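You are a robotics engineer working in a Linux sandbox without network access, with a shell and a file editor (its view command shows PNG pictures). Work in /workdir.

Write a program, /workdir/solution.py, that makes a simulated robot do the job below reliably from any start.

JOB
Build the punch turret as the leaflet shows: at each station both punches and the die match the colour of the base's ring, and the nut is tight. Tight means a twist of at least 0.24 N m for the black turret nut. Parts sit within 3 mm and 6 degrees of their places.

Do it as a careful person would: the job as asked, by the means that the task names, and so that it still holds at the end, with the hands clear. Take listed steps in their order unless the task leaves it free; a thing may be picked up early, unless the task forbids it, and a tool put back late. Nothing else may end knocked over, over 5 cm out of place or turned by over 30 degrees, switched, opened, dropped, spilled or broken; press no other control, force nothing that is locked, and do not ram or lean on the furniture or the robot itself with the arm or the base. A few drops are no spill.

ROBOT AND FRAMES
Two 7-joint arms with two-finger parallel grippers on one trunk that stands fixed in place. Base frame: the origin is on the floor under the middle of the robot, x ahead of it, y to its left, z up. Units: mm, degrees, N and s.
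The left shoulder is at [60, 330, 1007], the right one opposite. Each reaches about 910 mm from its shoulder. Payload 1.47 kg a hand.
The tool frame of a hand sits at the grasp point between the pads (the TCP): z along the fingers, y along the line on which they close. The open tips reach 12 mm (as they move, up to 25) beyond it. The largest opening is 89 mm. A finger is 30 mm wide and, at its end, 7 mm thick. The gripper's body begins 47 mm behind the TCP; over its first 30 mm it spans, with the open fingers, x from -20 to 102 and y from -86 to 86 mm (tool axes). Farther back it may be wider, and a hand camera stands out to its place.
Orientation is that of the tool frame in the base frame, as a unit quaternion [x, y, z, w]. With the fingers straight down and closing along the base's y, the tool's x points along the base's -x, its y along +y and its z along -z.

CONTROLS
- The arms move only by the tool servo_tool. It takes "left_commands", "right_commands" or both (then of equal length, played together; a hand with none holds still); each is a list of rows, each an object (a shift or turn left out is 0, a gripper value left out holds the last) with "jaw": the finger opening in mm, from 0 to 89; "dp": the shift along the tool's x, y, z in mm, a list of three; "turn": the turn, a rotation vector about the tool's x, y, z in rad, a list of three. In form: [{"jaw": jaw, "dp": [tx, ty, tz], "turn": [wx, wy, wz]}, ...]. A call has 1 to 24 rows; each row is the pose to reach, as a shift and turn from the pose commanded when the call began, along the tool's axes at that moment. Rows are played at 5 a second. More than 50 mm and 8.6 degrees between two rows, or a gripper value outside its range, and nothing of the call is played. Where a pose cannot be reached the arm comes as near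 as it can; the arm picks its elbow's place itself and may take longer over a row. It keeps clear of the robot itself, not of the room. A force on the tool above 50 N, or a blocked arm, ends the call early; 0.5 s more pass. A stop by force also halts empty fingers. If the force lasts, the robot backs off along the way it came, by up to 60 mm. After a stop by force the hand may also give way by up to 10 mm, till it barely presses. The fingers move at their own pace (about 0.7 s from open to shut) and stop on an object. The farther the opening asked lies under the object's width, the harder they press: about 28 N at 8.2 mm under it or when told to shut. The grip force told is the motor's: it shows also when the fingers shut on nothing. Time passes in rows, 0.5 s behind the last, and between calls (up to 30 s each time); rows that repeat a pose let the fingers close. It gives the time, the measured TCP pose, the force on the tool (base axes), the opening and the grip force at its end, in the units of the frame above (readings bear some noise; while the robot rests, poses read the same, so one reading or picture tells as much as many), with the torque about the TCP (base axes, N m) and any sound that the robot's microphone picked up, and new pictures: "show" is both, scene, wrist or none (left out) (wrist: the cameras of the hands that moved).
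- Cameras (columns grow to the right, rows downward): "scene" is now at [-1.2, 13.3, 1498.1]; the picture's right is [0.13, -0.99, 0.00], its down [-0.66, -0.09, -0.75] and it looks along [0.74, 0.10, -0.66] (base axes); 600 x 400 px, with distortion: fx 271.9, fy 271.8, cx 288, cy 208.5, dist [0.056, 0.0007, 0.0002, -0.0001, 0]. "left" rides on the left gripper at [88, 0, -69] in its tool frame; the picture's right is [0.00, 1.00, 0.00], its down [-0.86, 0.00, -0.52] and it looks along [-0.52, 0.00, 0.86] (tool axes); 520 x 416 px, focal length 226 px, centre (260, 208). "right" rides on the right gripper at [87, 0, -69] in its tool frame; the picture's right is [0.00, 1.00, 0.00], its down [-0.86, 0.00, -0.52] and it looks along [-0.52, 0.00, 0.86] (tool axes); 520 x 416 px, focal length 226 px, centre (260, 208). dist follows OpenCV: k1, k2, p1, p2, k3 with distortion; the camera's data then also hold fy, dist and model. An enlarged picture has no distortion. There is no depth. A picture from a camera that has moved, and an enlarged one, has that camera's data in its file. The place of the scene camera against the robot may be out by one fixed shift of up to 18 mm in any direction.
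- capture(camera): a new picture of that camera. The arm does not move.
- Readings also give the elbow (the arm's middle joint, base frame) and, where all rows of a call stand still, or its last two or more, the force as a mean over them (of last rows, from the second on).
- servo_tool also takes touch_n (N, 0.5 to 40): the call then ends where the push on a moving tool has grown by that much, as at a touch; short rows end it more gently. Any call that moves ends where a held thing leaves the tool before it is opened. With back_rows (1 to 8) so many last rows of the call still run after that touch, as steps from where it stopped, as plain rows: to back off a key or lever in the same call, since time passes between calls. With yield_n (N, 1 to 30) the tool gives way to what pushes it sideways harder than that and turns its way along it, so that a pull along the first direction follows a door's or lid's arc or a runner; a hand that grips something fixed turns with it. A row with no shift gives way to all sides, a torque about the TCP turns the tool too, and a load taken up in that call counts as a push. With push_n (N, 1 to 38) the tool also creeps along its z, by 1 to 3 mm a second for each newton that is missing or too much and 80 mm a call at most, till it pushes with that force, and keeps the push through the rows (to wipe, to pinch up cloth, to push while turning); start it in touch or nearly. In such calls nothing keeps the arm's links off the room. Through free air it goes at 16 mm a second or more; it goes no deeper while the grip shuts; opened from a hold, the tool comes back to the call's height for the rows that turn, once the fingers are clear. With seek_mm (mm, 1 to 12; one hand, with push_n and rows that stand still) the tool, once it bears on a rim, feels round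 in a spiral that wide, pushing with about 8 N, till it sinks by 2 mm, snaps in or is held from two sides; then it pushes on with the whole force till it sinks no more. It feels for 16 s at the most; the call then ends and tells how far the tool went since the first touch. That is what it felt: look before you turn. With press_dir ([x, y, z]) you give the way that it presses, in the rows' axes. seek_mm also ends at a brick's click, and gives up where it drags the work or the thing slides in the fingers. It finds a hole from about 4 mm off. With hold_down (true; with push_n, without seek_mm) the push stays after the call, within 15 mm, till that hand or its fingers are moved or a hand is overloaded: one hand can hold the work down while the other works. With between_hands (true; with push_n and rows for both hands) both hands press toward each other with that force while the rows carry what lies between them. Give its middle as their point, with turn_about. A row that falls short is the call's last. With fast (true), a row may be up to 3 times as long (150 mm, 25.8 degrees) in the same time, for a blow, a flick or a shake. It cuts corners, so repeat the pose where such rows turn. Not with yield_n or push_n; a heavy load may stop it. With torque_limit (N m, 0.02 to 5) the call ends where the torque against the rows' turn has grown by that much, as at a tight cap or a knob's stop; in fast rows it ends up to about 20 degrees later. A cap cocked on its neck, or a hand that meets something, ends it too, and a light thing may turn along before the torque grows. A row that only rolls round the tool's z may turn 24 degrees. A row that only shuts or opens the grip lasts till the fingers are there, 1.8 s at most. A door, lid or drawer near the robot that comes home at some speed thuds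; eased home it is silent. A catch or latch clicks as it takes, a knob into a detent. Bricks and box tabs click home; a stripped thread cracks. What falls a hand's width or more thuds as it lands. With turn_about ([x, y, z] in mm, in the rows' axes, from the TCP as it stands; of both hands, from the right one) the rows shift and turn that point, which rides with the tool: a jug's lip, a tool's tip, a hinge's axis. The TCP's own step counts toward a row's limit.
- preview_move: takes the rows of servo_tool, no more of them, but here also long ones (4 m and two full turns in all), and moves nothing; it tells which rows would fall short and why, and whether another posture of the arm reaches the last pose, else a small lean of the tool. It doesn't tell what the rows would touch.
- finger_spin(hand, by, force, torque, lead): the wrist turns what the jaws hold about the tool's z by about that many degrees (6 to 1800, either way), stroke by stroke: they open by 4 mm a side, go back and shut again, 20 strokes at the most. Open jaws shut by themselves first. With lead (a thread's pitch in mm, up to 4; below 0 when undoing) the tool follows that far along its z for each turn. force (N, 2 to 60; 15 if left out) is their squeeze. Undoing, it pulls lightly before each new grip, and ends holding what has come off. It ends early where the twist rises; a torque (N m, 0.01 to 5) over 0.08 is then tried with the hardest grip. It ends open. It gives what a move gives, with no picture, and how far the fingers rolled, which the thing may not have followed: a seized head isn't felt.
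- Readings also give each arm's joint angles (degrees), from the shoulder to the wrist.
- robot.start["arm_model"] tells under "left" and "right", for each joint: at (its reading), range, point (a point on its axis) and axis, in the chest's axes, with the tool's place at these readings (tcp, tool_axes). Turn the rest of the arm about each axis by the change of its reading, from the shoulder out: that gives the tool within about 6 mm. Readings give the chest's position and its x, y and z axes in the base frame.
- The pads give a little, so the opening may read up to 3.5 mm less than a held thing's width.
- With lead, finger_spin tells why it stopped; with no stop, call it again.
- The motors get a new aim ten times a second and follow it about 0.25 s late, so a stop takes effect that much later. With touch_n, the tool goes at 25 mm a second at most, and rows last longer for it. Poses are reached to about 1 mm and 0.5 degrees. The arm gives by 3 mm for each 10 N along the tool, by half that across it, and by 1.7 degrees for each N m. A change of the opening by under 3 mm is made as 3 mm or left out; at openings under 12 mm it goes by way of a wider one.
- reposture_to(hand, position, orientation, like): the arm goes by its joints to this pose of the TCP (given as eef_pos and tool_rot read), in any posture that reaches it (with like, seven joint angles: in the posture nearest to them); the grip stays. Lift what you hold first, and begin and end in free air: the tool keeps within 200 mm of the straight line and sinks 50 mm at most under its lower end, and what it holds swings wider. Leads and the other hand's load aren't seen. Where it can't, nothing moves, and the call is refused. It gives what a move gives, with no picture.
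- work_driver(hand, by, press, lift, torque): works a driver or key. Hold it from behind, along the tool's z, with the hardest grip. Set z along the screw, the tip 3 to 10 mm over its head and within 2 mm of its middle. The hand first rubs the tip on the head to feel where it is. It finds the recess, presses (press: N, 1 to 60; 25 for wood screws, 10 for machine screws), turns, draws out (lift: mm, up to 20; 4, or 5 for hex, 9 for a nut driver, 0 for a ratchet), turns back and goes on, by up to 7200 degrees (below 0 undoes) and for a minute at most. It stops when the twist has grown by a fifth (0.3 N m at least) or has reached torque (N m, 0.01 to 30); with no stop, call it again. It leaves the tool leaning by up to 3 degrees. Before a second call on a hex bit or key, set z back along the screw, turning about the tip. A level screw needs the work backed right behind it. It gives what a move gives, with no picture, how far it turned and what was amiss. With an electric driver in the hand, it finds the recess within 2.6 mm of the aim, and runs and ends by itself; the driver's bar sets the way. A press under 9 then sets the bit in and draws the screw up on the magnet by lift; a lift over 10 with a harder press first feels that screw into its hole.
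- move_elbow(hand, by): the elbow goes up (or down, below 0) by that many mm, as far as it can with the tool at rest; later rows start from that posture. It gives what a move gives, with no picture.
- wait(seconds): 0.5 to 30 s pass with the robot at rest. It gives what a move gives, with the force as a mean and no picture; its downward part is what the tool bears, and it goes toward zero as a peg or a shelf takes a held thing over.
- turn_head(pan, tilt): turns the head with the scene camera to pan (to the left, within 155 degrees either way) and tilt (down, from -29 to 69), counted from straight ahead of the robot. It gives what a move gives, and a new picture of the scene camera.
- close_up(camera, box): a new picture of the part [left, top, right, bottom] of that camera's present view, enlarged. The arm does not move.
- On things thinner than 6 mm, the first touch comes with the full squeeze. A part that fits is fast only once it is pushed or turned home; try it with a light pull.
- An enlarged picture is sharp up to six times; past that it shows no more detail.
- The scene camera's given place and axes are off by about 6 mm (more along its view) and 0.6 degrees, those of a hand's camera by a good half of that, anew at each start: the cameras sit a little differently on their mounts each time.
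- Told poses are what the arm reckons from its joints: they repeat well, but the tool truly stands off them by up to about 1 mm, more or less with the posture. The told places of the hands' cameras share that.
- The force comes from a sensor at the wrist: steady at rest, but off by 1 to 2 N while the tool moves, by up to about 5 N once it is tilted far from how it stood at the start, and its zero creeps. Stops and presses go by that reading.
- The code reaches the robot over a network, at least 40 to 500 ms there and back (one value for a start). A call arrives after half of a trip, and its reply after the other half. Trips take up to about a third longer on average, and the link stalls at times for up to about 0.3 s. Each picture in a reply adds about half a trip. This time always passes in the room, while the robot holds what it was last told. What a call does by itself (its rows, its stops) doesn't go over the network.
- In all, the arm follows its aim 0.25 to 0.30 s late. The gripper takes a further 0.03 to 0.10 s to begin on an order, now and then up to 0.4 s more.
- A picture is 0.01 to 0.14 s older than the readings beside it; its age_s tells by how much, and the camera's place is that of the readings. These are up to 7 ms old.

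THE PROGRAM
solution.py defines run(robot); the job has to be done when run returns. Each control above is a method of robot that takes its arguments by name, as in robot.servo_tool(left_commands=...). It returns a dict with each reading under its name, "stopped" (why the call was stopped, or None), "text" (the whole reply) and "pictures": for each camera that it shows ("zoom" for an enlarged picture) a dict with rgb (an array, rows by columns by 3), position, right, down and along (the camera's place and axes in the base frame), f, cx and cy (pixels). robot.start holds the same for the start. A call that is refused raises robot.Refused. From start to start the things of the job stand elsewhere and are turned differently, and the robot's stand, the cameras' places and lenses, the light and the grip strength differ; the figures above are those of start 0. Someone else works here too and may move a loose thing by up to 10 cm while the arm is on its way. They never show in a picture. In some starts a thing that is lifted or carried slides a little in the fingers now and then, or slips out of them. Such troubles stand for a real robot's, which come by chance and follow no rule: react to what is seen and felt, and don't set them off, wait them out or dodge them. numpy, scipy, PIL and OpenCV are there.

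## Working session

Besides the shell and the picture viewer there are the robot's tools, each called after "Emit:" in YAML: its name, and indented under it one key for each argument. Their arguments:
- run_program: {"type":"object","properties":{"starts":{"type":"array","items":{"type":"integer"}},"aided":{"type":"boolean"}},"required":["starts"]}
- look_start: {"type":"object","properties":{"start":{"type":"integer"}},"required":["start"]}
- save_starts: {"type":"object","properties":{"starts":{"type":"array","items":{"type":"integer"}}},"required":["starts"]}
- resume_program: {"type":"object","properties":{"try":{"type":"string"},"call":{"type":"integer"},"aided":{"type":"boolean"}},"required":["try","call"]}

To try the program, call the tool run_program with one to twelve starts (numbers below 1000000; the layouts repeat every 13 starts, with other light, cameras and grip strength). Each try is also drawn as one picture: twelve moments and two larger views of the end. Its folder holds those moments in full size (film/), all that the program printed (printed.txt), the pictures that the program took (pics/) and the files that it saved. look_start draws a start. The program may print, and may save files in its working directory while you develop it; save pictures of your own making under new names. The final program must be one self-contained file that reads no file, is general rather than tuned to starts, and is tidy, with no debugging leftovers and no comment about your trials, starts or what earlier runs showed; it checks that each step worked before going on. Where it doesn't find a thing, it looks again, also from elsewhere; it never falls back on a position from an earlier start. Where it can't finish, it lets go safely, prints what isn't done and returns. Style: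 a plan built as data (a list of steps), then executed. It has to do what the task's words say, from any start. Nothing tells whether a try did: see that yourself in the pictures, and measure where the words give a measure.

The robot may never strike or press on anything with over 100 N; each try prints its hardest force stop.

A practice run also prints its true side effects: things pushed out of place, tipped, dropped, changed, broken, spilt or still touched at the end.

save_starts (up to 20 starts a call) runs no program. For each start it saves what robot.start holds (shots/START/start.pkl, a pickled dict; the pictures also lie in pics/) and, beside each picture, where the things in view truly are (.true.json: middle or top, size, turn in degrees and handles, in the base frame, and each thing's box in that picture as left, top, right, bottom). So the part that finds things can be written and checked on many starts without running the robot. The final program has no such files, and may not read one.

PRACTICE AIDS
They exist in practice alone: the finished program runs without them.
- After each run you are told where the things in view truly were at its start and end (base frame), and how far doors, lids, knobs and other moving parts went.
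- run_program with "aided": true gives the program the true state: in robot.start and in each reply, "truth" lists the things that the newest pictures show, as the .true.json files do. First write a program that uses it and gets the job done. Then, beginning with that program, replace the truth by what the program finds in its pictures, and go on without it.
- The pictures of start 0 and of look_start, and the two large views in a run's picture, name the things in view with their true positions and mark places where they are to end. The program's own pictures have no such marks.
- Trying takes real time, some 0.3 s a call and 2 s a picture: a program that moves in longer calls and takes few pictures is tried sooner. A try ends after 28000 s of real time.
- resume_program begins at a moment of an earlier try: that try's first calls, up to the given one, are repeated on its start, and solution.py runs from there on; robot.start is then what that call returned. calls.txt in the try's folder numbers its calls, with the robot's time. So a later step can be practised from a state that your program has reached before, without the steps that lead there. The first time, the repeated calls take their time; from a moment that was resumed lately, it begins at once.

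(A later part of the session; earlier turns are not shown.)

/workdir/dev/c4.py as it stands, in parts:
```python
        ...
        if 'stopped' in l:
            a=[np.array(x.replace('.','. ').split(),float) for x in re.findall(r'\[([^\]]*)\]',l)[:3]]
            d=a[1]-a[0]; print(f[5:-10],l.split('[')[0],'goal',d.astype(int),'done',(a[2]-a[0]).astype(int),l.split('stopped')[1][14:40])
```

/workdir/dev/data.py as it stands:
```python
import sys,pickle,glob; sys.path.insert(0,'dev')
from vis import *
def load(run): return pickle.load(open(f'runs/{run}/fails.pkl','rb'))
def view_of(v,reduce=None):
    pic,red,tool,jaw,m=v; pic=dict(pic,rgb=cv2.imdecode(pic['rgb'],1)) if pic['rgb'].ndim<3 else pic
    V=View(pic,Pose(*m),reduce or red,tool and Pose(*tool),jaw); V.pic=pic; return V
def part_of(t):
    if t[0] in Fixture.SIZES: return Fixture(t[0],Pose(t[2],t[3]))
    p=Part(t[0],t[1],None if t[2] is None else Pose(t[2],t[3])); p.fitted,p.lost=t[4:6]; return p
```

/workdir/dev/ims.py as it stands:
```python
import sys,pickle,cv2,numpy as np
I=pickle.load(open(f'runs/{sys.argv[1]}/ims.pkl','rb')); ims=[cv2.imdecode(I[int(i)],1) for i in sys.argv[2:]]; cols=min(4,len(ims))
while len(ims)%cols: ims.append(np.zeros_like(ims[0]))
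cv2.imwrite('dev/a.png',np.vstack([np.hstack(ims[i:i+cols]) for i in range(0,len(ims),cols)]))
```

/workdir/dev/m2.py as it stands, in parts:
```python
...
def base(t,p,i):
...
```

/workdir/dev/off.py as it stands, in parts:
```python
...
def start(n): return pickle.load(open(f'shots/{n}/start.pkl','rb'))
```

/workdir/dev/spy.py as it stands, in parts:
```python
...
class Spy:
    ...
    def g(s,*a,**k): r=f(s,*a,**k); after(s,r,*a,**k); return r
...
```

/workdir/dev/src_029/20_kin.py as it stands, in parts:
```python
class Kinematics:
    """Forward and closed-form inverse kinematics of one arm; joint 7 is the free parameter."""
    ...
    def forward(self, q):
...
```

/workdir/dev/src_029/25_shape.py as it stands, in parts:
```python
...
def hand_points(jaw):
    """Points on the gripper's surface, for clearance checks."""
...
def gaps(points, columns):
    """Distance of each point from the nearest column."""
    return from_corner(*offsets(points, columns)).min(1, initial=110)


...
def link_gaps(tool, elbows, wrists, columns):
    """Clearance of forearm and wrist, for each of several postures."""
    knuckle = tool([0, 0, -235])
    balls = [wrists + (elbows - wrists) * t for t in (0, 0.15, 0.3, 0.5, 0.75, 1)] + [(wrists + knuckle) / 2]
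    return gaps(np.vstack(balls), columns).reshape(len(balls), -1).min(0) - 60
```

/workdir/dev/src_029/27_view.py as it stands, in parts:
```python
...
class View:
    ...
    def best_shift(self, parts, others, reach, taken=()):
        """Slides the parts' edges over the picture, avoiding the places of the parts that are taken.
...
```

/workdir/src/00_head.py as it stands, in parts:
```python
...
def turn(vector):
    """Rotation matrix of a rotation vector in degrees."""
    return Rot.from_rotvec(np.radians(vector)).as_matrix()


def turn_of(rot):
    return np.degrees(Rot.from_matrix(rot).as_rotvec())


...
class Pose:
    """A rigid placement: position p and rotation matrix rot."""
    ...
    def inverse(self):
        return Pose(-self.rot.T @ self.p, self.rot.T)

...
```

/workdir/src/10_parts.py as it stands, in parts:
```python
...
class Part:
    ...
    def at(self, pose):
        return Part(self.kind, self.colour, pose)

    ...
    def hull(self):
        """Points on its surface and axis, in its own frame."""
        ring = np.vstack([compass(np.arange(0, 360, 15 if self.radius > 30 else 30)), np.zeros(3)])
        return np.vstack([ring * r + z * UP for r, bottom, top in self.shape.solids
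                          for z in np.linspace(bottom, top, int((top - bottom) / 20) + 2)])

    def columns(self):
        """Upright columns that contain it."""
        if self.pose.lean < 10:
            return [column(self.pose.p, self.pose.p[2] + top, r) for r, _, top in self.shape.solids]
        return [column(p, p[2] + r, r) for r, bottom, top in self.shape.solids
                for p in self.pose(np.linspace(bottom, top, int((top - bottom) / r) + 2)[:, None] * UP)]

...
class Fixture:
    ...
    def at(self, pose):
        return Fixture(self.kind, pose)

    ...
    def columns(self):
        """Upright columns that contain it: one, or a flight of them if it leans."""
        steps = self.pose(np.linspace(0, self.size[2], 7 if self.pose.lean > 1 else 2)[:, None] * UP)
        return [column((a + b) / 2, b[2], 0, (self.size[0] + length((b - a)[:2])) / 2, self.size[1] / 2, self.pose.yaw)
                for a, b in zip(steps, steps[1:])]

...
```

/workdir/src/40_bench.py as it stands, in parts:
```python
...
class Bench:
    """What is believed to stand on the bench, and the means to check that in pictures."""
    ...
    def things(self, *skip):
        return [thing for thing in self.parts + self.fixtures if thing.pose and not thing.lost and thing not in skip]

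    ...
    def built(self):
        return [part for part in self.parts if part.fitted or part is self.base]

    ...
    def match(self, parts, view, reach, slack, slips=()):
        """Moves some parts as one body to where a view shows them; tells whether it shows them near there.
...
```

```bash
cd /workdir; sed -n '/^== 19/,/^== 20/p' runs/030_start30/log.txt | cut -c1-200 | head -50
```

```text
== 19 fit the upper punch at the far right #709 t1062 real2153
  [167] #713 green upper punch 0.89/124  d [ 0.3 -0.2 -0.9] lean0.1  err[ 1.4 -0.3 -0.3] tilt0
  [168] #716 green upper punch 0.90/87  d [ 0.2  0.3 -0.2] lean0.1  err[ 1.5 -0.  -0.5] tilt0
  grip right w25.2 h90 c10.2 [ -14   30   15   87   55   75 -112]
  [169] #721 green upper punch 0.80/68  d [ 1.2 -0.1  0.1] lean0.2  err[ 2.9 -0.1 -1.3] tilt1
  INJECT at [ 652. -109. 1017.] [-13.  39.   1.]
SETBACK #725 t1085 the green upper punch slipped out of the right hand
  [170] hunt #732 green upper punch [(0.68, 29, [525, 99, 1007], 84), (0.66, 26, [528, 99, 1008], 84)] [([658, -81, 946], 2), ([653, -101, 987], 9)]
  [171] hunt #735 green upper punch [(0.38, -16, [533, 64, 1010], 149), (0.37, -22, [559, 85, 1007], 66)] [([658, -81, 946], 2), ([653, -101, 987], 9)]
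  [172] hunt #741 green upper punch [(0.51, 1, [539, 70, 1008], 36), (0.46, -7, [529, 134, 1007], 24)] [([658, -81, 946], 2), ([653, -101, 987], 9)]
  [173] hunt #747 green upper punch [(0.47, 0, [532, 58, 1012], 150), (0.45, 0, [532, 58, 1011], 150)] [([658, -81, 946], 2), ([653, -101, 987], 9)]
  confirm False
  [174] hunt #750 green upper punch [(0.7, 44, [671, -93, 982], 16), (0.7, 42, [672, -92, 982], 17)] [([658, -81, 946], 2), ([653, -101, 987], 9)]
  [175] hunt #753 green upper punch [] [([658, -81, 946], 2), ([653, -101, 987], 9)]
   OFF #755 right dt2.7 way95 off16 [ 26.  -3.  -5. 115.  -0.  55.   0.] -> [ 18.  -3.  26. 115. -61.  55.  95.] got [ 34.  -2.  11. 115. -61.  56.  95.] at [ 545.  -50. 1094.] None | 
  [176] hunt #757 green upper punch [(0.43, -7, [666, -81, 982], 151), (0.37, -12, [666, -85, 983], 151)] [([658, -81, 946], 2), ([653, -101, 987], 9)]
  confirm False
  [177] hunt #775 green upper punch [] [([658, -81, 946], 2), ([653, -101, 987], 9)]
  [178] hunt #779 green upper punch [(0.7, 28, [524, 100, 1008], 87), (0.68, 25, [522, 98, 1008], 87)] [([658, -81, 946], 2), ([653, -101, 987], 9)]
  [179] hunt #782 green upper punch [(0.39, -17, [533, 65, 1009], 149)] [([658, -81, 946], 2), ([653, -101, 987], 9)]
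  [180] hunt #788 green upper punch [(0.48, -3, [530, 134, 1007], 25), (0.37, -28, [545, 129, 1012], 45)] [([658, -81, 946], 2), ([653, -101, 987], 9)]
  [181] hunt #792 green upper punch [(0.45, -3, [535, 132, 1004], 150), (0.35, -11, [536, 136, 1011], 148)] [([658, -81, 946], 2), ([653, -101, 987], 9)]
  confirm False
  [182] hunt #796 green upper punch [(0.52, 2, [563, 98, 1007], 90), (0.51, 0, [563, 98, 1008], 90)] [([658, -81, 946], 2), ([653, -101, 987], 9)]
  [183] hunt #800 green upper punch [] [([658, -81, 946], 2), ([653, -101, 987], 9)]
  [184] hunt #803 green upper punch [(0.42, -9, [538, 131, 1006], 152), (0.37, -14, [539, 131, 1007], 154)] [([658, -81, 946], 2), ([653, -101, 987], 9)]
  confirm False
  [185] hunt #808 green upper punch [(0.54, 4, [522, 52, 1035], 151), (0.53, 3, [525, 49, 1035], 151)] [([658, -81, 946], 2), ([653, -101, 987], 9)]
  [186] hunt #814 green upper punch [(0.54, 3, [518, 70, 1036], 150), (0.38, -13, [516, 70, 1036], 152)] [([658, -81, 946], 2), ([653, -101, 987], 9)]
  confirm False
  [187] hunt #818 green upper punch [] [([658, -81, 946], 2), ([653, -101, 987], 9)]
  [188] hunt #823 green upper punch [] [([658, -81, 946], 2), ([653, -101, 987], 9)]
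  [189] hunt #826 green upper punch [] [([658, -81, 946], 2), ([653, -101, 987], 9)]
  [190] hunt #830 green upper punch [] [([658, -81, 946], 2), ([653, -101, 987], 9)]
  [191] hunt #833 green upper punch [] [([658, -81, 946], 2), ([653, -101, 987], 9)]
  [192] hunt #838 green upper punch [] [([658, -81, 946], 2), ([653, -101, 987], 9)]
  [193] hunt #844 green upper punch [(0.43, -6, [910, -73, 921], 117)] [([658, -81, 946], 2), ([653, -101, 987], 9)]
  [194] hunt #847 green upper punch [] [([658, -81, 946], 2), ([653, -101, 987], 9)]
  [195] hunt #853 green upper punch [] [([658, -81, 946], 2), ([653, -101, 987], 9)]
  confirm False
  [196] hunt #858 green upper punch [] [([658, -81, 946], 2), ([653, -101, 987], 9)]
  [197] hunt #863 green upper punch [] [([658, -81, 946], 2), ([653, -101, 987], 9)]
  [198] hunt #867 green upper punch [] [([658, -81, 946], 2), ([653, -101, 987], 9)]
  [199] hunt #870 green upper punch [] [([658, -81, 946], 2), ([653, -101, 987], 9)]
  [200] hunt #875 green upper punch [] [([658, -81, 946], 2), ([653, -101, 987], 9)]
  [201] hunt #879 green upper punch [] [([658, -81, 946], 2), ([653, -101, 987], 9)]
  [202] hunt #884 green upper punch [] [([658, -81, 946], 2), ([653, -101, 987], 9)]
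  [203] hunt #888 green upper punch [] [([658, -81, 946], 2), ([653, -101, 987], 9)]
  [204] hunt #892 green upper punch [] [([658, -81, 946], 2), ([653, -101, 987], 9)]
  [205] hunt #896 green upper punch [] [([658, -81, 946], 2), ([653, -101, 987], 9)]
```

```bash
cd /workdir && sed -n '/^== 10/,/^== 11/p' runs/030_start34/log.txt | cut -c1-200 | head -40; grep fixtures runs/030_start3[04]/log.txt
```

```text
== 10 fit the die at the far right #286 t364 real692
  [67] #297 green die 0.99/163  d [-2.6  0.6  0.5] lean0.0  err[-1.5  0.9  0.4] tilt0
  [68] #300 green die 0.99/166  d [-0.   0.4 -0.5] lean0.1  err[-1.5  1.3 -0.1] tilt0
  grip right w29.4 h50 c11.3 [-42  18  44 144 -62 -37  15]
  [69] #305 green die 0.99/147  d [-1.3  2.  -0. ] lean0.1  err[-2.   1.2  0.4] tilt0
  INJECT at [ 680. -224. 1045.] [-23.  29.  25.]
SETBACK #312 t400 the green die slipped out of the right hand
  [70] hunt #319 green die [(0.78, 109, [757, -123, 901], 87), (0.83, 71, [755, -123, 905], 91)] [([557, -53, 909], 0), ([756, -123, 905], 90)]
  [71] hunt #322 green die [(0.84, 119, [755, -122, 902], 89), (0.74, 83, [756, -122, 902], 90)] [([557, -53, 909], 0), ([756, -123, 905], 90)]
  [72] hunt #326 green die [(0.99, 157, [755, -122, 904], 90), (0.82, 60, [755, -122, 905], 88)] [([557, -53, 909], 0), ([756, -123, 905], 90)]
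  confirm True [ 755. -122.  905.] lean90 dir-122 err[-0.9  0.6 -0.2] tilt90
  relay 0 None
  shove ('right', np.float64(3.2), array([ 764., -176.,  925.]), array([ 0.02,  0.64, -0.77]), array([ 1., 31.,  0.]))
  [73] hunt #340 green die [(0.9, 82, [764, -115, 903], 88), (0.95, 60, [764, -116, 903], 90)] [([557, -53, 909], 0), ([765, -117, 905], 90)]
  [74] hunt #343 green die [(0.8, 104, [764, -116, 901], 89), (0.85, 72, [763, -116, 906], 89)] [([557, -53, 909], 0), ([765, -117, 905], 90)]
  [75] hunt #349 green die [(0.99, 185, [766, -116, 904], 90), (0.79, 64, [766, -117, 903], 91)] [([557, -53, 909], 0), ([765, -117, 905], 90)]
  confirm True [ 766. -117.  905.] lean89 dir65 err[ 1.3  0.3 -0.1] tilt90
  relay 0 None
  shove ('right', np.float64(-5.0), array([799., -83., 925.]), array([ 0.27,  0.58, -0.77]), array([-15., -31.,   0.]))
  [76] hunt #365 green die [(0.8, 61, [760, -118, 903], 85), (0.69, 25, [759, -117, 908], 103)] [([557, -53, 909], 0), ([760, -120, 904], 90)]
  [77] hunt #368 green die [(0.84, 120, [759, -119, 901], 89), (0.84, 70, [758, -119, 905], 89)] [([557, -53, 909], 0), ([760, -120, 904], 90)]
  [78] hunt #376 green die [(0.99, 167, [761, -119, 904], 89), (0.99, 166, [762, -119, 903], 89)] [([557, -53, 909], 0), ([760, -120, 904], 90)]
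  confirm True [ 757. -119.  910.] lean90 dir-119 err[-2.7  0.6  5.7] tilt90
  relay 0 None
  shove None
SETBACK #376 t539 no hand can get at the green die
  [79] hunt #383 green die [(0.76, 35, [761, -119, 903], 91), (0.41, -18, [758, -112, 908], 109)] [([557, -53, 909], 0), ([760, -120, 904], 90)]
  [80] hunt #386 green die [(0.98, 65, [761, -119, 902], 90), (0.98, 64, [762, -119, 902], 90)] [([557, -53, 909], 0), ([760, -120, 904], 90)]
  [81] hunt #390 green die [(0.99, 165, [761, -119, 903], 89), (0.99, 162, [761, -119, 904], 89)] [([557, -53, 909], 0), ([760, -120, 904], 90)]
  confirm True [ 761. -119.  905.] lean90 dir-119 err[1.  0.9 0.9] tilt90
  relay 0 None
  shove None
SETBACK #390 t576 no hand can get at the green die
  [82] hunt #397 green die [(0.74, 50, [761, -119, 903], 91), (0.43, -15, [757, -111, 907], 110)] [([557, -53, 909], 0), ([760, -120, 904], 90)]
  [83] hunt #400 green die [(0.98, 64, [761, -119, 903], 90), (0.98, 64, [761, -119, 903], 90)] [([557, -53, 909], 0), ([760, -120, 904], 90)]
  [84] hunt #404 green die [(0.99, 163, [762, -119, 903], 89), (0.99, 161, [761, -119, 904], 89)] [([557, -53, 909], 0), ([760, -120, 904], 90)]
  confirm True [ 761. -119.  905.] lean90 dir-119 err[0.9 0.8 0.9] tilt90
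  relay 0 None
  shove None
SETBACK #404 t613 no hand can get at the green die
runs/030_start30/log.txt:  fixtures [('board', [682.0, 321.0], -8.1), ('rack plate', [574.0, -175.0], -0.2), ('leaflet', [881.0, -19.0], -1.5)]
runs/030_start34/log.txt:  fixtures [('board', [685.0, 293.0], -0.4), ('rack plate', [598.0, -166.0], -19.2), ('leaflet', [875.0, -38.0], 4.3)]
```

```bash
cd /workdir && sed -n '/^== 16/,/^== 17/p' runs/030_start38/log.txt | grep -v "hunt #" | cut -c1-190 | head -70
```

```text
== 16 put the nut on #1382 t3141 real4719
  [335] #1388 nut 0.88/41  d [ 2.3 -0.4 -1.1] lean0.0  
  [336] #1391 nut 0.74/33  d [-0.4  0.1  0.1] lean0.0  
  grip left w35.6 h-20 c2.0 [-12  38   5  86  48  23 -68]
   #1396 servo_tool [808.7 412.7 948.7] F [-0.5, -0.4, 0.1] w 0.0 stopped in row 2 (left hand): the held thing left the tool; the comman 
SETBACK #1396 t3162 the nut slipped out of the left hand
  confirm True [815. 410. 907.] lean0 dir0 
  [340] #1413 nut 0.88/41  d [ 0.2  0.2 -0.6] lean0.0  
  [341] #1416 nut 0.76/35  d [-0.3 -0.3  0.3] lean0.0  
  grip left w34.8 h-20 c2.0 [-12  37   5  86  49  24 -69]
  [342] #1420 nut 0.79/32  d [ 0.2 -0.8 -0.5] lean0.0  
   #1424 reposture_to [ 475.1  234.6 1068.6] F [-0.4, -0.7, 0.1] w 0.0 stopped (left hand): the held thing left the tool; the commanded pose  
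SETBACK #1424 t3207 the nut slipped out of the left hand
  confirm True [508. 169. 891.] lean13 dir147 
  relay 0 None
  shove ('left', np.float64(11.5), array([464., 147., 920.]), array([ 0.57,  0.29, -0.77]), array([24., 12.,  0.]))
   OFF #1459 left dt2.7 way18 off18 [  -0.  -12.   -6.  119.   31.   88. -117.] -> [  12.    3.  -33.  116.   43.  100. -135.] got [  -5.    2.  -15.  116.   42.   99. -134.] at [ 443.  288.
  confirm False
  confirm True [522. 175. 890.] lean14 dir146 
  relay 0 None
  shove ('left', np.float64(13.3), array([471., 179., 920.]), array([ 0.64, -0.05, -0.77]), array([29., -2.,  0.]))
   #1478 servo_tool [492.5 177.7 920.5] F [-0.8, 0.3, 0.8] w 0.0 stopped in row 8 (left hand): the force on the tool changed by as much 
  confirm True [531. 176. 895.] lean45 dir120 
  relay 0 None
  shove ('left', np.float64(14.5), array([487., 180., 920.]), array([ 0.32, -0.56, -0.77]), array([26., 15.,  0.]))
  confirm True [545. 182. 895.] lean44 dir119 
  relay 0 None
  shove ('left', np.float64(13.8), array([506., 209., 920.]), array([-0.01, -0.64, -0.77]), array([185.,  -2.,   0.]))
   #1516 servo_tool [534.5 211.7 920.8] F [0.2, -0.3, -0.8] w 0.0 stopped in row 9 (left hand): the force on the tool changed by as much 
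SETBACK #1517 t3405 the nut does not come to rest where it can be taken
  confirm False
  confirm True [560. 186. 891.] lean24 dir105 
  relay 0 None
  shove ('left', np.float64(14.7), array([513., 210., 920.]), array([ 0.62, -0.16, -0.77]), array([29., -7.,  0.]))
   #1561 servo_tool [531.2 206.2 921.4] F [-1.1, 0.9, 1.2] w 0.0 stopped in row 7 (left hand): the force on the tool changed by as much 
  confirm True [564. 187. 895.] lean9 dir133 
  relay 0 None
  shove ('left', np.float64(18.1), array([525., 194., 920.]), array([ 0.14, -0.63, -0.77]), array([83., 19.,  0.]))
  confirm False
  confirm False
  confirm False
  confirm True [637. 201. 891.] lean164 dir-10 
  relay 0 None
  shove ('left', np.float64(13.1), array([667., 229., 920.]), array([ 0.22, -0.6 , -0.77]), array([-26., -10.,   0.]))
  confirm True [626. 196. 890.] lean164 dir-9 
  relay 0 None
  shove ('left', np.float64(13.2), array([656., 224., 920.]), array([ 0.23, -0.6 , -0.77]), array([-26., -10.,   0.]))
SETBACK #1663 t3697 the nut does not come to rest where it can be taken
  confirm True [614. 191. 891.] lean164 dir-4 
  relay 0 None
  shove ('left', np.float64(12.9), array([642., 222., 920.]), array([ 0.28, -0.58, -0.77]), array([-26., -12.,   0.]))
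  confirm True [603. 187. 890.] lean7 dir-11 
  relay 0 None
  shove ('left', np.float64(11.3), array([569., 209., 920.]), array([-0.12, -0.63, -0.77]), array([125., -25.,  -0.]))
  confirm True [664. 149. 891.] lean17 dir123 
  relay 0 None
  shove ('left', np.float64(13.0), array([701., 166., 920.]), array([ 0.04, -0.64, -0.77]), array([-27.,  -1.,   0.]))
   OFF #1737 left dt3.9 way2 off27 [ 18.  -2. -15. 117.  37.  50. -75.] -> [ -9.  -0.  11. 114.  37.  51. -75.] got [ 18.  -0. -16. 114.  37.  51. -75.] at [ 603.  224. 1042.] None | 
  confirm True [653. 150. 891.] lean16 dir134 
  relay 0 None
  shove ('left', np.float64(13.1), array([651., 203., 920.]), array([ 0.16, -0.62, -0.77]), array([  7., -28.,   0.]))
SETBACK #1755 t3936 the nut does not come to rest where it can be taken
```

```bash
cd /workdir && sed -n '/^== 20/,/^== 21/p' runs/030_start27/log.txt | cut -c1-190 | head -50
```

```text
== 20 fit the upper punch at the near left #853 t1330 real2433
  [207] #860 green upper punch 0.89/125  d [ 1.   1.3 -0.6] lean0.1  err[ 1.1  1.4 -0.1] tilt0
  [208] #863 green upper punch 0.91/85  d [ 0.2  0.3 -0.4] lean0.1  err[ 1.2  1.7 -0.5] tilt0
  grip left w24.7 h10 c4.7 [ 43  26   5  94 -76  50 105]
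  [209] #868 green upper punch 0.81/65  d [-0.4  1.   0.4] lean0.1  err[ 0.7  2.5 -1.1] tilt1
  INJECT at [515. -38. 964.] [-36.  27.  -5.]
SETBACK #872 t1356 the green upper punch slipped out of the left hand
  [210] hunt #879 green upper punch [(0.59, 36, [490, 52, 895], 86), (0.58, 35, [490, 52, 896], 86)] [([487, 51, 901], 88), ([609, 65, 1045], 0)]
  [211] hunt #882 green upper punch [(0.62, 45, [480, 56, 893], 91), (0.55, 16, [482, 55, 891], 79)] [([487, 51, 901], 88), ([609, 65, 1045], 0)]
  [212] hunt #886 green upper punch [(0.61, 40, [480, 52, 894], 91), (0.61, 39, [480, 51, 893], 90)] [([487, 51, 901], 88), ([609, 65, 1045], 0)]
  confirm True [478.  57. 901.] lean95 dir-27 err[-9.   5.9  0.4] tilt88
  relay 16 (array([607., -12., 902.]), array([-0.98, -0.17,  0.  ]))
  [213] #893 green upper punch 0.59/31  d [ 1.  -2.5 -3.2] lean92.6  err[-7.7  3.6 -1.1] tilt88
  [214] #896 green upper punch 0.55/18  d [-0.1  0.   0.2] lean92.4  err[-7.9  3.6 -0.7] tilt88
  grip right w18.6 h5 c24.5 [ 29  12  20 115 -25  42 -87]
  [215] #902 green upper punch 0.50/-1  d [ 0.2 -1.3 -0.5] lean92.3  err[-6.9  2.8 -0.9] tilt88
   #905 servo_tool [470.7  11.5 922.5] F [-0.9, 0.2, 1.4] w 18.6 stopped in row 9 (right hand): the force on the tool changed by as muc 
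   #906 servo_tool [470.7  11.4 922.5] F [-0.4, 0.8, 1.6] w 18.6 stopped in row 2 (right hand): the force on the tool changed by as muc 
  [216] hunt #914 green upper punch [(0.59, 34, [457, 37, 899], 83), (0.57, 26, [456, 37, 900], 83)] [([457, 37, 901], 88), ([620, 50, 1045], 0)]
  [217] hunt #917 green upper punch [(0.69, 71, [457, 38, 895], 86), (0.66, 58, [457, 37, 896], 84)] [([457, 37, 901], 88), ([620, 50, 1045], 0)]
  [218] hunt #921 green upper punch [(0.63, 49, [466, 35, 895], 91), (0.6, 42, [457, 41, 894], 87)] [([457, 37, 901], 88), ([620, 50, 1045], 0)]
  confirm True [456.  37. 902.] lean85 dir-30 err[-0.5 -0.   1.3] tilt88
  [219] #929 green upper punch 0.75/106  d [0.9 0.7 2.4] lean88.1  err[1.  1.4 0.8] tilt88
  [220] #932 green upper punch 0.84/130  d [-0.1  0.5 -1. ] lean87.8  err[0.9 1.9 0. ] tilt88
   #934 servo_tool [470.8  20.8 943.9] F [-2.1, 0.9, 0.0] w 28.1 stopped in row 1 (left hand): the force on the tool changed by as much 
   #935 servo_tool [470.8  20.4 943.3] F [-2.2, 0.6, 0.1] w 28.1 stopped in row 1 (left hand): the force on the tool changed by as much 
SETBACK #935 t1469 something is in the way of the hand at the green upper punch
  [221] #946 green upper punch 0.73/95  d [-1.5 -2.6  0.9] lean88.0  err[-0.6 -0.7  0.8] tilt88
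  [222] #949 green upper punch 0.76/101  d [-0.2  0.1 -0.5] lean88.0  err[-0.7 -0.5  0.3] tilt88
  grip right w18.6 h101 c31.5 [ 10  10  25 117  27  46  42]
  [223] #955 green upper punch 0.81/99  d [-0.3 -0.3 -0.9] lean87.6  err[-1.  -0.8  0.4] tilt88
  [224] #963 green upper punch 0.74/71  d [-1.1 -0.4 -0.1] lean0.3  err[-0.2 -1.1 -0.7] tilt0
  [225] #963 guide 0.04/-211 NO d [-7.8  5.4 -0. ] lean0.0 yaw-2.5 err[-8.5 34.7 -0. ] tilt0 dyaw-21.5
SETBACK #963 t1508 the turret is not where it was
  [226] #967 green upper punch 0.76/78  d [0.  0.3 0.1] lean0.3  err[-1.2 -0.8 -0.6] tilt0
  [227] hunt #976 guide [(0.6, 58, [578, 71, 1077], 1), (0.43, -41, [578, 71, 1077], 0)] [([578, 70, 1078], 0)]
  [228] hunt #979 guide [(0.59, 49, [579, 71, 1077], 1), (0.44, -36, [579, 71, 1078], 0)] [([578, 70, 1078], 0)]
  [229] hunt #982 guide [(0.57, 38, [578, 71, 1078], 1), (0.47, -15, [578, 71, 1078], 0)] [([578, 70, 1078], 0)]
  confirm True [ 578.   71. 1078.] lean0 dir0 err[ 0.2  1.3 -0.1] tilt0 dyaw-0.3
  [230] #989 green upper punch 0.75/75  d [-0.2  0.2  0.5] lean0.1  err[-0.2 -0.5 -0.8] tilt0
  [231] #989 guide 0.79/154  d [-0.6 -1.5 -0.6] lean0.0 yaw19.1 err[-0.5 -0.2 -0.6] tilt0 dyaw0.1
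  [232] #993 green upper punch 0.72/65  d [-0.3  0.   0.3] lean0.1  err[-0.6 -0.8  0.3] tilt0
  [233] #993 guide 0.80/151  d [ 0.1  0.2 -0.7] lean0.0 yaw19.0 err[-0.3  0.  -1.4] tilt0 dyaw0.0
  [234] #1001 green upper punch 0.84/87  d [-0.1 -0.3 -0.5] lean0.5  err[-1.  -0.3 -0.6] tilt0
  seated True over 43.3 drop 42.1 h54
  [235] #1006 guide 0.75/159  d [-0.3 -0.4  0.6] lean0.0 yaw19.2 err[-0.7 -0.3 -0.8] tilt0 dyaw0.2
  [236] #1006 green upper punch 0.96/91  d [-0.3  0.5  0.1] lean0.1  err[-0.4 -0.4 -0.2] tilt0
  [237] #1014 guide 0.67/55  d [2.8 0.9 0.4] lean0.2 yaw18.7 err[ 2.2  0.5 -0.4] tilt0 dyaw-0.3
  [238] #1014 guide 0.74/173  d [ 0.1 -0.  -0.3] lean0.0 yaw19.4 err[-0.6 -0.4 -1.1] tilt0 dyaw0.4
  [239] #1014 green upper punch 0.63/38  d [-4.4 -0.1  2.3] lean0.2  err[-4.3 -1.2  1.8] tilt0
```

```bash
cd /workdir && grep -n "^#90[0-9]\|^#89[6-9]" runs/030_start27/moves.txt | cut -c1-260; sed -n '896,909p' runs/030_start27/calls.txt | cut -c1-220; python3 dev/ims.py 030_start27 212 213 214 215 216 217
```

```text
250:#903 right dt4.6 way130 off3 [ 28.   9.  21. 111. -21.  49. -91.] -> [ 47. -14. -18. 124.  32.  57.  40.] got [ 44. -14. -15. 124.  33.  58.  40.] at [ 424.  -27. 1060.] None | 
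251:#904 right dt1.2 way18 off11 [ 44. -14. -15. 124.  33.  58.  40.] -> [ 56.   5. -26. 122.  47.  47.  25.] got [ 45.   4. -15. 122.  46.  46.  25.] at [470.  11. 950.] None | 
896 1403.5 s close_up
897 1404.6 s servo_tool
898 1406.2 s servo_tool
899 1407.4 s servo_tool
900 1409.7 s servo_tool
901 1410.9 s wait
902 1411.1 s close_up
903 1415.5 s reposture_to
904 1416.7 s reposture_to
905 1419.4 s servo_tool
906 1420.6 s servo_tool
907 1421.7 s servo_tool
908 1422.6 s servo_tool
909 1423.7 s servo_tool
```

View /workdir/dev/a.png

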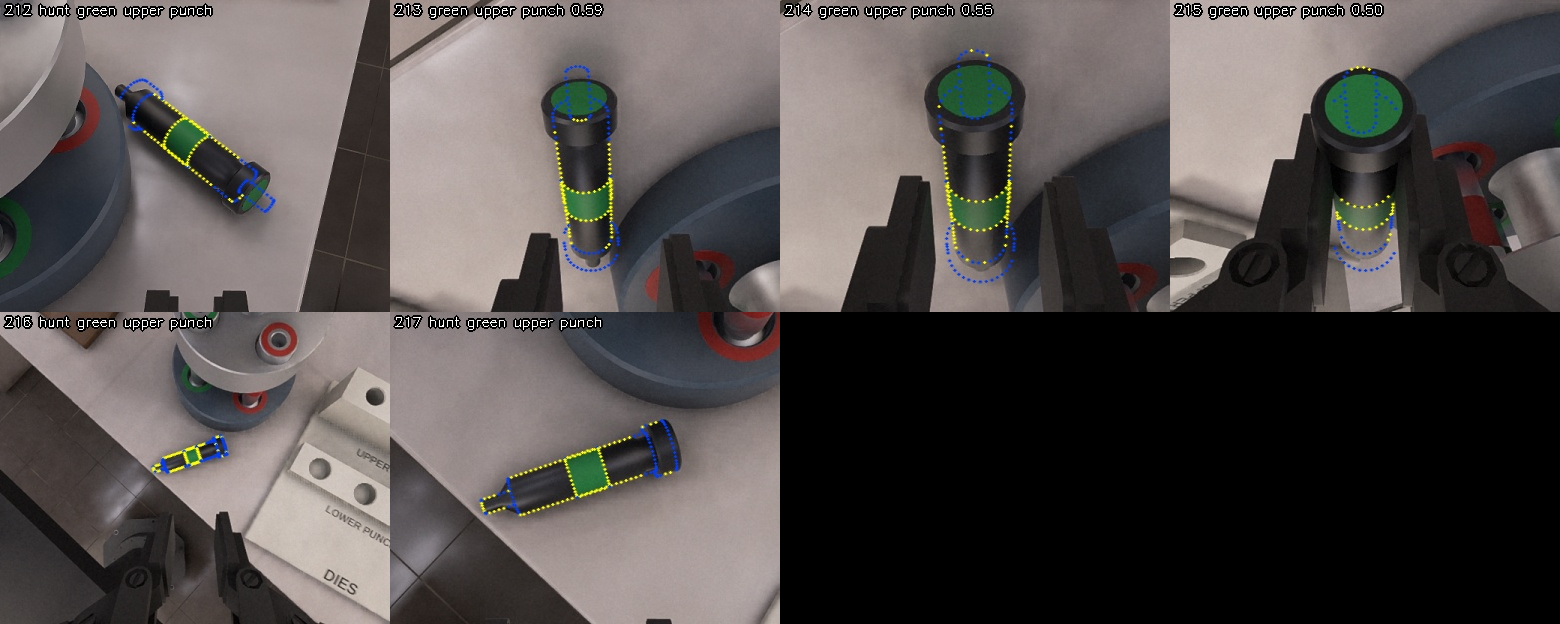

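```bash
cd /workdir && cat dev/b2.py | head -30; cat > dev/c5.py <<'P'
from b2 import *
import sys
S=start(1); K=Kinematics(S,'right')
E=[e for e in load('030_start27') if e['no']==215][0]
B=Bench(); B.parts=[part_of(p) for p in E['parts']]; B.base=B.parts[0]; B.fixtures=[part_of(p) for p in E['fixtures']]
load_=B.parts[E['idx'][0]]; tool0=Pose(*E['views'][0][2]); grasp=tool0.inverse()*load_.pose
cols=np.array([c for p in B.built() for c in p.columns()])
q0=np.radians([28,9,21,111,-21,49,-91]); q1=np.radians([47,-14,-18,124,32,57,40]); q2=np.radians([45,4,-15,122,46,46,25])
H=hand_points(19)
for a,b in((q0,q1),(q1,q2)):
  pa,ra,_,_=K.forward(a); pb,rb,_,_=K.forward(b)
  for t in np.linspace(0,1,11):
    p,R,J,_=K.forward(a+(b-a)*t); T=Pose(p,R); g=gaps(T(H),cols); T2=Pose(pa+(pb-pa)*t,turn(turn_of(rb@ra.T)*t)@ra)
    print(round(t,1),p.round(),R[:,2].round(2),'hand',g.min().round(),H[g.argmin()].round(),'load',gaps((T*grasp)(load_.hull()),cols).min().round(),'links',link_gaps(T,J[3:4],J[5:6],cols).round(),'| straight',gaps(T2(H),cols).min().round())
P
python3 dev/c5.py; grep -h -B3 -A8 "SETBACK.*\(base\|turret\) is not" runs/02[89]*/log.txt | grep "base\|guide\|table" | cut -c1-160 | head -20
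```

```text
"""shape fit: python3 dev/b2.py kind"""
from data import *
import glob,os
RUNS=[os.path.basename(os.path.dirname(f)) for f in sorted(glob.glob('runs/*/fails.pkl')) if os.path.basename(os.path.dirname(f))>='026']
def items(kind,runs=RUNS,upright=True):
    out=[]
    for r in runs:
        for e in load(r):
            if e['tag']!='match' or e['own'][0][0]!=kind or not e['truth'] or e['views'][0][2] is None: continue
            own=part_of(e['own'][0]); T=[t for t in conv(e['truth']) if (t.kind,t.colour)==(own.kind,own.colour)]
            if not T: continue
            t=min(T,key=lambda t:length(t.middle-own.middle))
            if length(t.middle-own.middle)>30 or upright and t.t['tilt']>0: continue
            t.pose.p[2]=(sum(t.t['foot_top_z'])/2+t.t['centre'][2])/2-t.height/2
            if kind in PLATES: t.pose=Pose(t.pose.p).spun(own.pose.yaw)
            v=view_of(e['views'][0]); oth=[part_of(p) for i,p in enumerate(e['parts']) if i not in e['idx'] and p[2] is not None and not p[5]]+[part_of(p) for p in e['fixtures']]
            s,d=v.best_shift([t],oth,3.5); t.pose=t.pose.shifted(d); z=t.pose.p[2]
            align([t],[v],oth,(2,2,.01,.01,.01,1),2); v.maps={}
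            out.append((r,e['no'],v,t,oth))
    return out
def fit(I,shp,D,fixed=(),rounds=(1,.8,.6,.6,.6)):
    names=[k for k in D if k not in fixed]
    for win in rounds:
        A=np.eye(len(names))*2.; g=np.zeros(len(names)); sh=[]
        for r,no,v,q,oth in I:
            q.shape=shp(D,q.colour); f0=align([q],[v],oth,(1,1,.01,.01,.01,.3),1); sh.append(f0.share)
            P,pl,w,f=v.measure([q],oth,win)
            if len(P)<20: continue
            eye=v.camera.p; E0=q.edges(eye)[:,:3]; sel=np.array([np.argmin(((E0-p)**2).sum(1)) for p in P]); miss=(pl*(P-eye)).sum(1); J=[]
            for nm in names:
0.0 [464.  60. 967.] [ 0.31  0.03 -0.95] hand 22.0 [-21.  48. -47.] load 5.0 links [50.] | straight 22.0
0.1 [461.  45. 973.] [ 0.27  0.04 -0.96] hand 13.0 [ -8.  62. -40.] load 33.0 links [50.] | straight 30.0
0.2 [458.  32. 979.] [ 0.23  0.06 -0.97] hand 17.0 [  8.  62. -40.] load 55.0 links [50.] | straight 38.0
0.3 [455.  21. 986.] [ 0.19  0.09 -0.98] hand 30.0 [  8.  62. -40.] load 60.0 links [50.] | straight 48.0
0.4 [451.  10. 994.] [ 0.15  0.14 -0.98] hand 39.0 [101.  14. -72.] load 61.0 links [50.] | straight 52.0
0.5 [ 446.    1. 1003.] [ 0.12  0.19 -0.97] hand 24.0 [101.  14. -72.] load 63.0 links [50.] | straight 57.0
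0.6 [ 442.   -6. 1013.] [ 0.08  0.25 -0.96] hand 31.0 [101.  14. -72.] load 67.0 links [50.] | straight 64.0
0.7 [ 437.  -13. 1023.] [ 0.05  0.33 -0.94] hand 47.0 [101. -14. -72.] load 74.0 links [50.] | straight 75.0
0.8 [ 433.  -18. 1035.] [ 0.02  0.4  -0.91] hand 70.0 [101. -14. -72.] load 84.0 links [50.] | straight 84.0
0.9 [ 429.  -23. 1047.] [-0.    0.49 -0.87] hand 96.0 [  8. -62. -40.] load 96.0 links [50.] | straight 89.0
1.0 [ 425.  -27. 1061.] [-0.02  0.57 -0.82] hand 99.0 [  8. -62. -40.] load 107.0 links [50.] | straight 99.0
0.0 [ 425.  -27. 1061.] [-0.02  0.57 -0.82] hand 99.0 [  8. -62. -40.] load 107.0 links [50.] | straight 99.0
0.1 [ 430.  -22. 1052.] [-0.03  0.57 -0.82] hand 89.0 [  8. -62. -40.] load 99.0 links [50.] | straight 89.0
0.2 [ 435.  -17. 1042.] [-0.03  0.57 -0.82] hand 79.0 [  8. -62. -40.] load 92.0 links [50.] | straight 80.0
0.3 [ 440.  -12. 1033.] [-0.03  0.57 -0.82] hand 70.0 [  8. -62. -40.] load 85.0 links [50.] | straight 72.0
0.4 [ 445.   -8. 1022.] [-0.03  0.57 -0.82] hand 62.0 [  8. -62. -40.] load 78.0 links [50.] | straight 66.0
0.5 [ 450.   -4. 1012.] [-0.03  0.58 -0.82] hand 56.0 [  8. -62. -40.] load 72.0 links [50.] | straight 60.0
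0.6 [ 455.    0. 1001.] [-0.02  0.58 -0.82] hand 50.0 [  8. -62. -40.] load 66.0 links [50.] | straight 54.0
0.7 [459.   3. 989.] [-0.02  0.57 -0.82] hand 44.0 [  8. -62. -40.] load 61.0 links [50.] | straight 48.0
0.8 [464.   6. 978.] [-0.02  0.57 -0.82] hand 39.0 [  8. -62. -40.] load 55.0 links [50.] | straight 42.0
0.9 [468.   9. 966.] [-0.02  0.57 -0.82] hand 34.0 [  8. -62. -40.] load 50.0 links [50.] | straight 36.0
1.0 [472.  11. 954.] [-0.02  0.57 -0.82] hand 30.0 [  8. -62. -40.] load 41.0 links [50.] | straight 30.0
  [153] #601 guide 0.21/-40 NO d [-0.6 -0.2 -0. ] lean0.1 yaw-3.7 err[ 0.1 -0.3 -0.7] tilt0 dyaw0.3
  [155] hunt #615 guide [] [([576, 101, 1078], 0)]
  [156] hunt #625 guide [(0.63, 60, [579, 102, 1077], 0), (0.58, 38, [579, 102, 1077], 0)] [([576, 101, 1078], 0)]
  [157] hunt #628 guide [] [([576, 101, 1078], 0)]
  [158] hunt #631 guide [] [([576, 101, 1078], 0)]
  [150] #587 guide 0.29/-22 NO d [-2.5 -0.9  0. ] lean0.1 yaw-3.5 err[-1.6  0.6 -0.5] tilt0 dyaw0.5
  [152] hunt #601 guide [] [([579, 95, 1078], 0)]
  [153] hunt #611 guide [(0.61, 53, [583, 96, 1077], 0), (0.56, 26, [582, 96, 1077], 0)] [([579, 95, 1078], 0)]
  [154] hunt #614 guide [] [([579, 95, 1078], 0)]
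  [155] hunt #617 guide [] [([579, 95, 1078], 0)]
  [156] hunt #621 guide [(0.67, 52, [581, 95, 1076], 0), (0.67, 52, [581, 95, 1077], 0)] [([579, 95, 1078], 0)]
  [157] hunt #625 guide [] [([579, 95, 1078], 0)]
  weak stock base Fit(evidence=np.float64(74.69039534366493), share=np.float64(0.5503987903343667))
  [0] #12 base 1.00/911  d [-29.5  -1.   -1.7] lean0.5 yaw-22.7 err[-3.   0.1 -0.4] tilt0 dyaw0.3
  [1] #18 base 0.22/-487 NO d [  3.7 -14.4  -2.8] lean0.2 yaw-23.2 err[-87.2 -32.1  -2.8] tilt0 dyaw-0.2
SETBACK #18 t24 the base is not where it was
  weak stock base Fit(evidence=np.float64(87.41402341351181), share=np.float64(0.5609480161003138))
  [2] #33 base 0.99/906  d [-32.5  -1.   -2. ] lean0.5 yaw-22.9 err[-2.3  0.9 -0.8] tilt0 dyaw0.1
  [3] #38 base 0.98/849  d [ 3.   2.2 -2.2] lean0.5 yaw-22.8 err[ 0.   2.7 -2.2] tilt0 dyaw0.2
  [4] #42 base 0.99/808  d [-0.7 -6.7 -2.2] lean0.5 yaw-22.7 err[ 0.1 -2.6 -2.2] tilt0 dyaw0.3
```

```bash
cd /workdir && grep -n "^#91[0-9]" runs/030_start27/moves.txt | cut -c1-220; cat > dev/c6.py <<'P'
from b2 import *
import re,sys
S=start(1); Ks={s:Kinematics(S,s) for s in('left','right')}
E=[e for e in load('030_start27') if e['no']==215][0]
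B=Bench(); B.parts=[part_of(p) for p in E['parts']]; B.base=B.parts[0]; B.fixtures=[part_of(p) for p in E['fixtures']]
v=view_of(E['views'][0]); b=B.base.at(B.base.pose); s,d=v.best_shift([b],B.things(B.base),40); print('base in 215',s,d)
cols=np.array([c for p in B.built() for c in p.columns()]); H=hand_points(28)
for l in open('runs/030_start27/moves.txt'):
    if re.match('#(88[89]|89.|90.|91[0-3]) ',l):
        a=[np.radians(np.array(x.replace('.','. ').split(),float)) for x in re.findall(r'\[([^\]]*)\]',l)[:3]]; K=Ks[l.split()[1]]; G=[]
        for t in np.linspace(0,1,11):
            p,R,J,_=K.forward(a[0]+(a[2]-a[0])*t); G.append(int(gaps(Pose(p,R)(H),cols).min()))
        print(l[:28],G)
P
python3 dev/c6.py; ls runs/030_start27/film | head -20
```

```text
252:#912 right dt1.8 way43 off1 [ 44.   3. -15. 121.  44.  48.  28.] -> [ 42. -28.  -0. 146.  -0.  27.   0.] got [ 42. -28.   0. 146.   0.  27.  -1.] at [ 396.  -30. 1040.] None | 
253:#915 right dt5.8 way2 off1 [ 42. -28.   0. 146.   1.  27.  -1.] -> [ 43. -28.  -0. 145.  -0.  29.   0.] got [ 42. -28.   0. 144.   1.  29.  -1.] at [ 392.  -24. 1049.] None | 
254:#918 right dt4.3 way56 off0 [ 42. -28.   0. 144.   1.  29.  -1.] -> [ 25. -22.   2. 143.  34.  43. -57.] got [ 26. -22.   1. 143.  34.  43. -56.] at [409. -81. 992.] None | 
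255:#919 right dt2.1 way56 off1 [ 26. -22.   1. 143.  34.  43. -56.] -> [   9.  -16.    3.  141.   68.   58. -112.] got [  10.  -16.    2.  141.   68.   57. -112.] at [ 441.  -95. 1006.] None | 
base in 215 0.7625178646020229 [-5.2   0.6   0.52]
#889 right dt2.7 way45 off1  [110, 110, 110, 110, 110, 110, 110, 110, 110, 110, 110]
#890 right dt1.9 way45 off6  [110, 110, 110, 110, 110, 110, 110, 96, 83, 75, 75]
#891 right dt1.9 way16 off4  [75, 68, 61, 54, 46, 38, 33, 29, 27, 23, 21]
#903 right dt4.6 way130 off3 [20, 9, 13, 27, 40, 23, 30, 46, 69, 96, 99]
#904 right dt1.2 way18 off11 [99, 88, 78, 68, 60, 53, 47, 41, 36, 31, 26]
#912 right dt1.8 way43 off1  [28, 40, 54, 68, 77, 75, 79, 88, 102, 110, 110]
00_0s.png
01_43s.png
02_93s.png
03_168s.png
04_267s.png
05_407s.png
06_601s.png
07_758s.png
08_933s.png
09_1246s.png
10_1477s.png
11_1622s.png
```

```bash
cd /workdir && sed -n '/^== 16/,/^== 17/p' runs/030_start38/log.txt | grep "hunt #\|confirm" | cut -c1-150 | sed -n '5,22p'; python3 dev/ims.py 030_start38 344 345 350 351 353 354 372 373
```

```text
  [343] hunt #1431 nut [(0.56, 8, [508, 167, 890], 0), (0.41, -9, [388, 168, 908], 99)] []
  [344] hunt #1434 nut [(0.69, 25, [509, 169, 887], 17), (0.59, 12, [509, 169, 888], 17)] []
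  [345] hunt #1438 nut [(0.6, 13, [510, 164, 886], 64), (0.59, 12, [510, 165, 886], 0)] []
  confirm True [508. 169. 891.] lean13 dir147 
  [346] hunt #1455 nut [(0.63, 14, [406, 159, 907], 104), (0.6, 13, [521, 176, 889], 0)] []
  [347] hunt #1458 nut [(0.36, -15, [366, 137, 907], 94)] []
  [348] hunt #1461 nut [(0.59, 7, [403, 193, 903], 100), (0.52, 2, [388, 189, 907], 98)] []
  [349] hunt #1464 nut [(0.5, 0, [396, 148, 903], 72), (0.37, -14, [362, 213, 903], 120)] []
  confirm False
  [350] hunt #1468 nut [(0.63, 18, [523, 175, 886], 18), (0.59, 13, [523, 175, 888], 17)] []
  [351] hunt #1472 nut [(0.65, 19, [523, 171, 887], 0), (0.57, 9, [523, 171, 886], 58)] []
  confirm True [522. 175. 890.] lean14 dir146 
  [352] hunt #1488 nut [(0.63, 17, [531, 177, 890], 0), (0.55, 6, [533, 176, 893], 25)] []
  [353] hunt #1491 nut [(0.66, 19, [533, 176, 886], 15), (0.63, 16, [533, 176, 887], 19)] []
  [354] hunt #1495 nut [(0.6, 11, [533, 172, 887], 0), (0.57, 8, [532, 173, 889], 59)] []
  confirm True [531. 176. 895.] lean45 dir120 
  [355] hunt #1505 nut [(0.54, 5, [546, 183, 892], 0), (0.47, -3, [547, 181, 897], 28)] []
  [356] hunt #1508 nut [(0.64, 17, [548, 182, 887], 19), (0.63, 15, [548, 182, 887], 18)] []
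```

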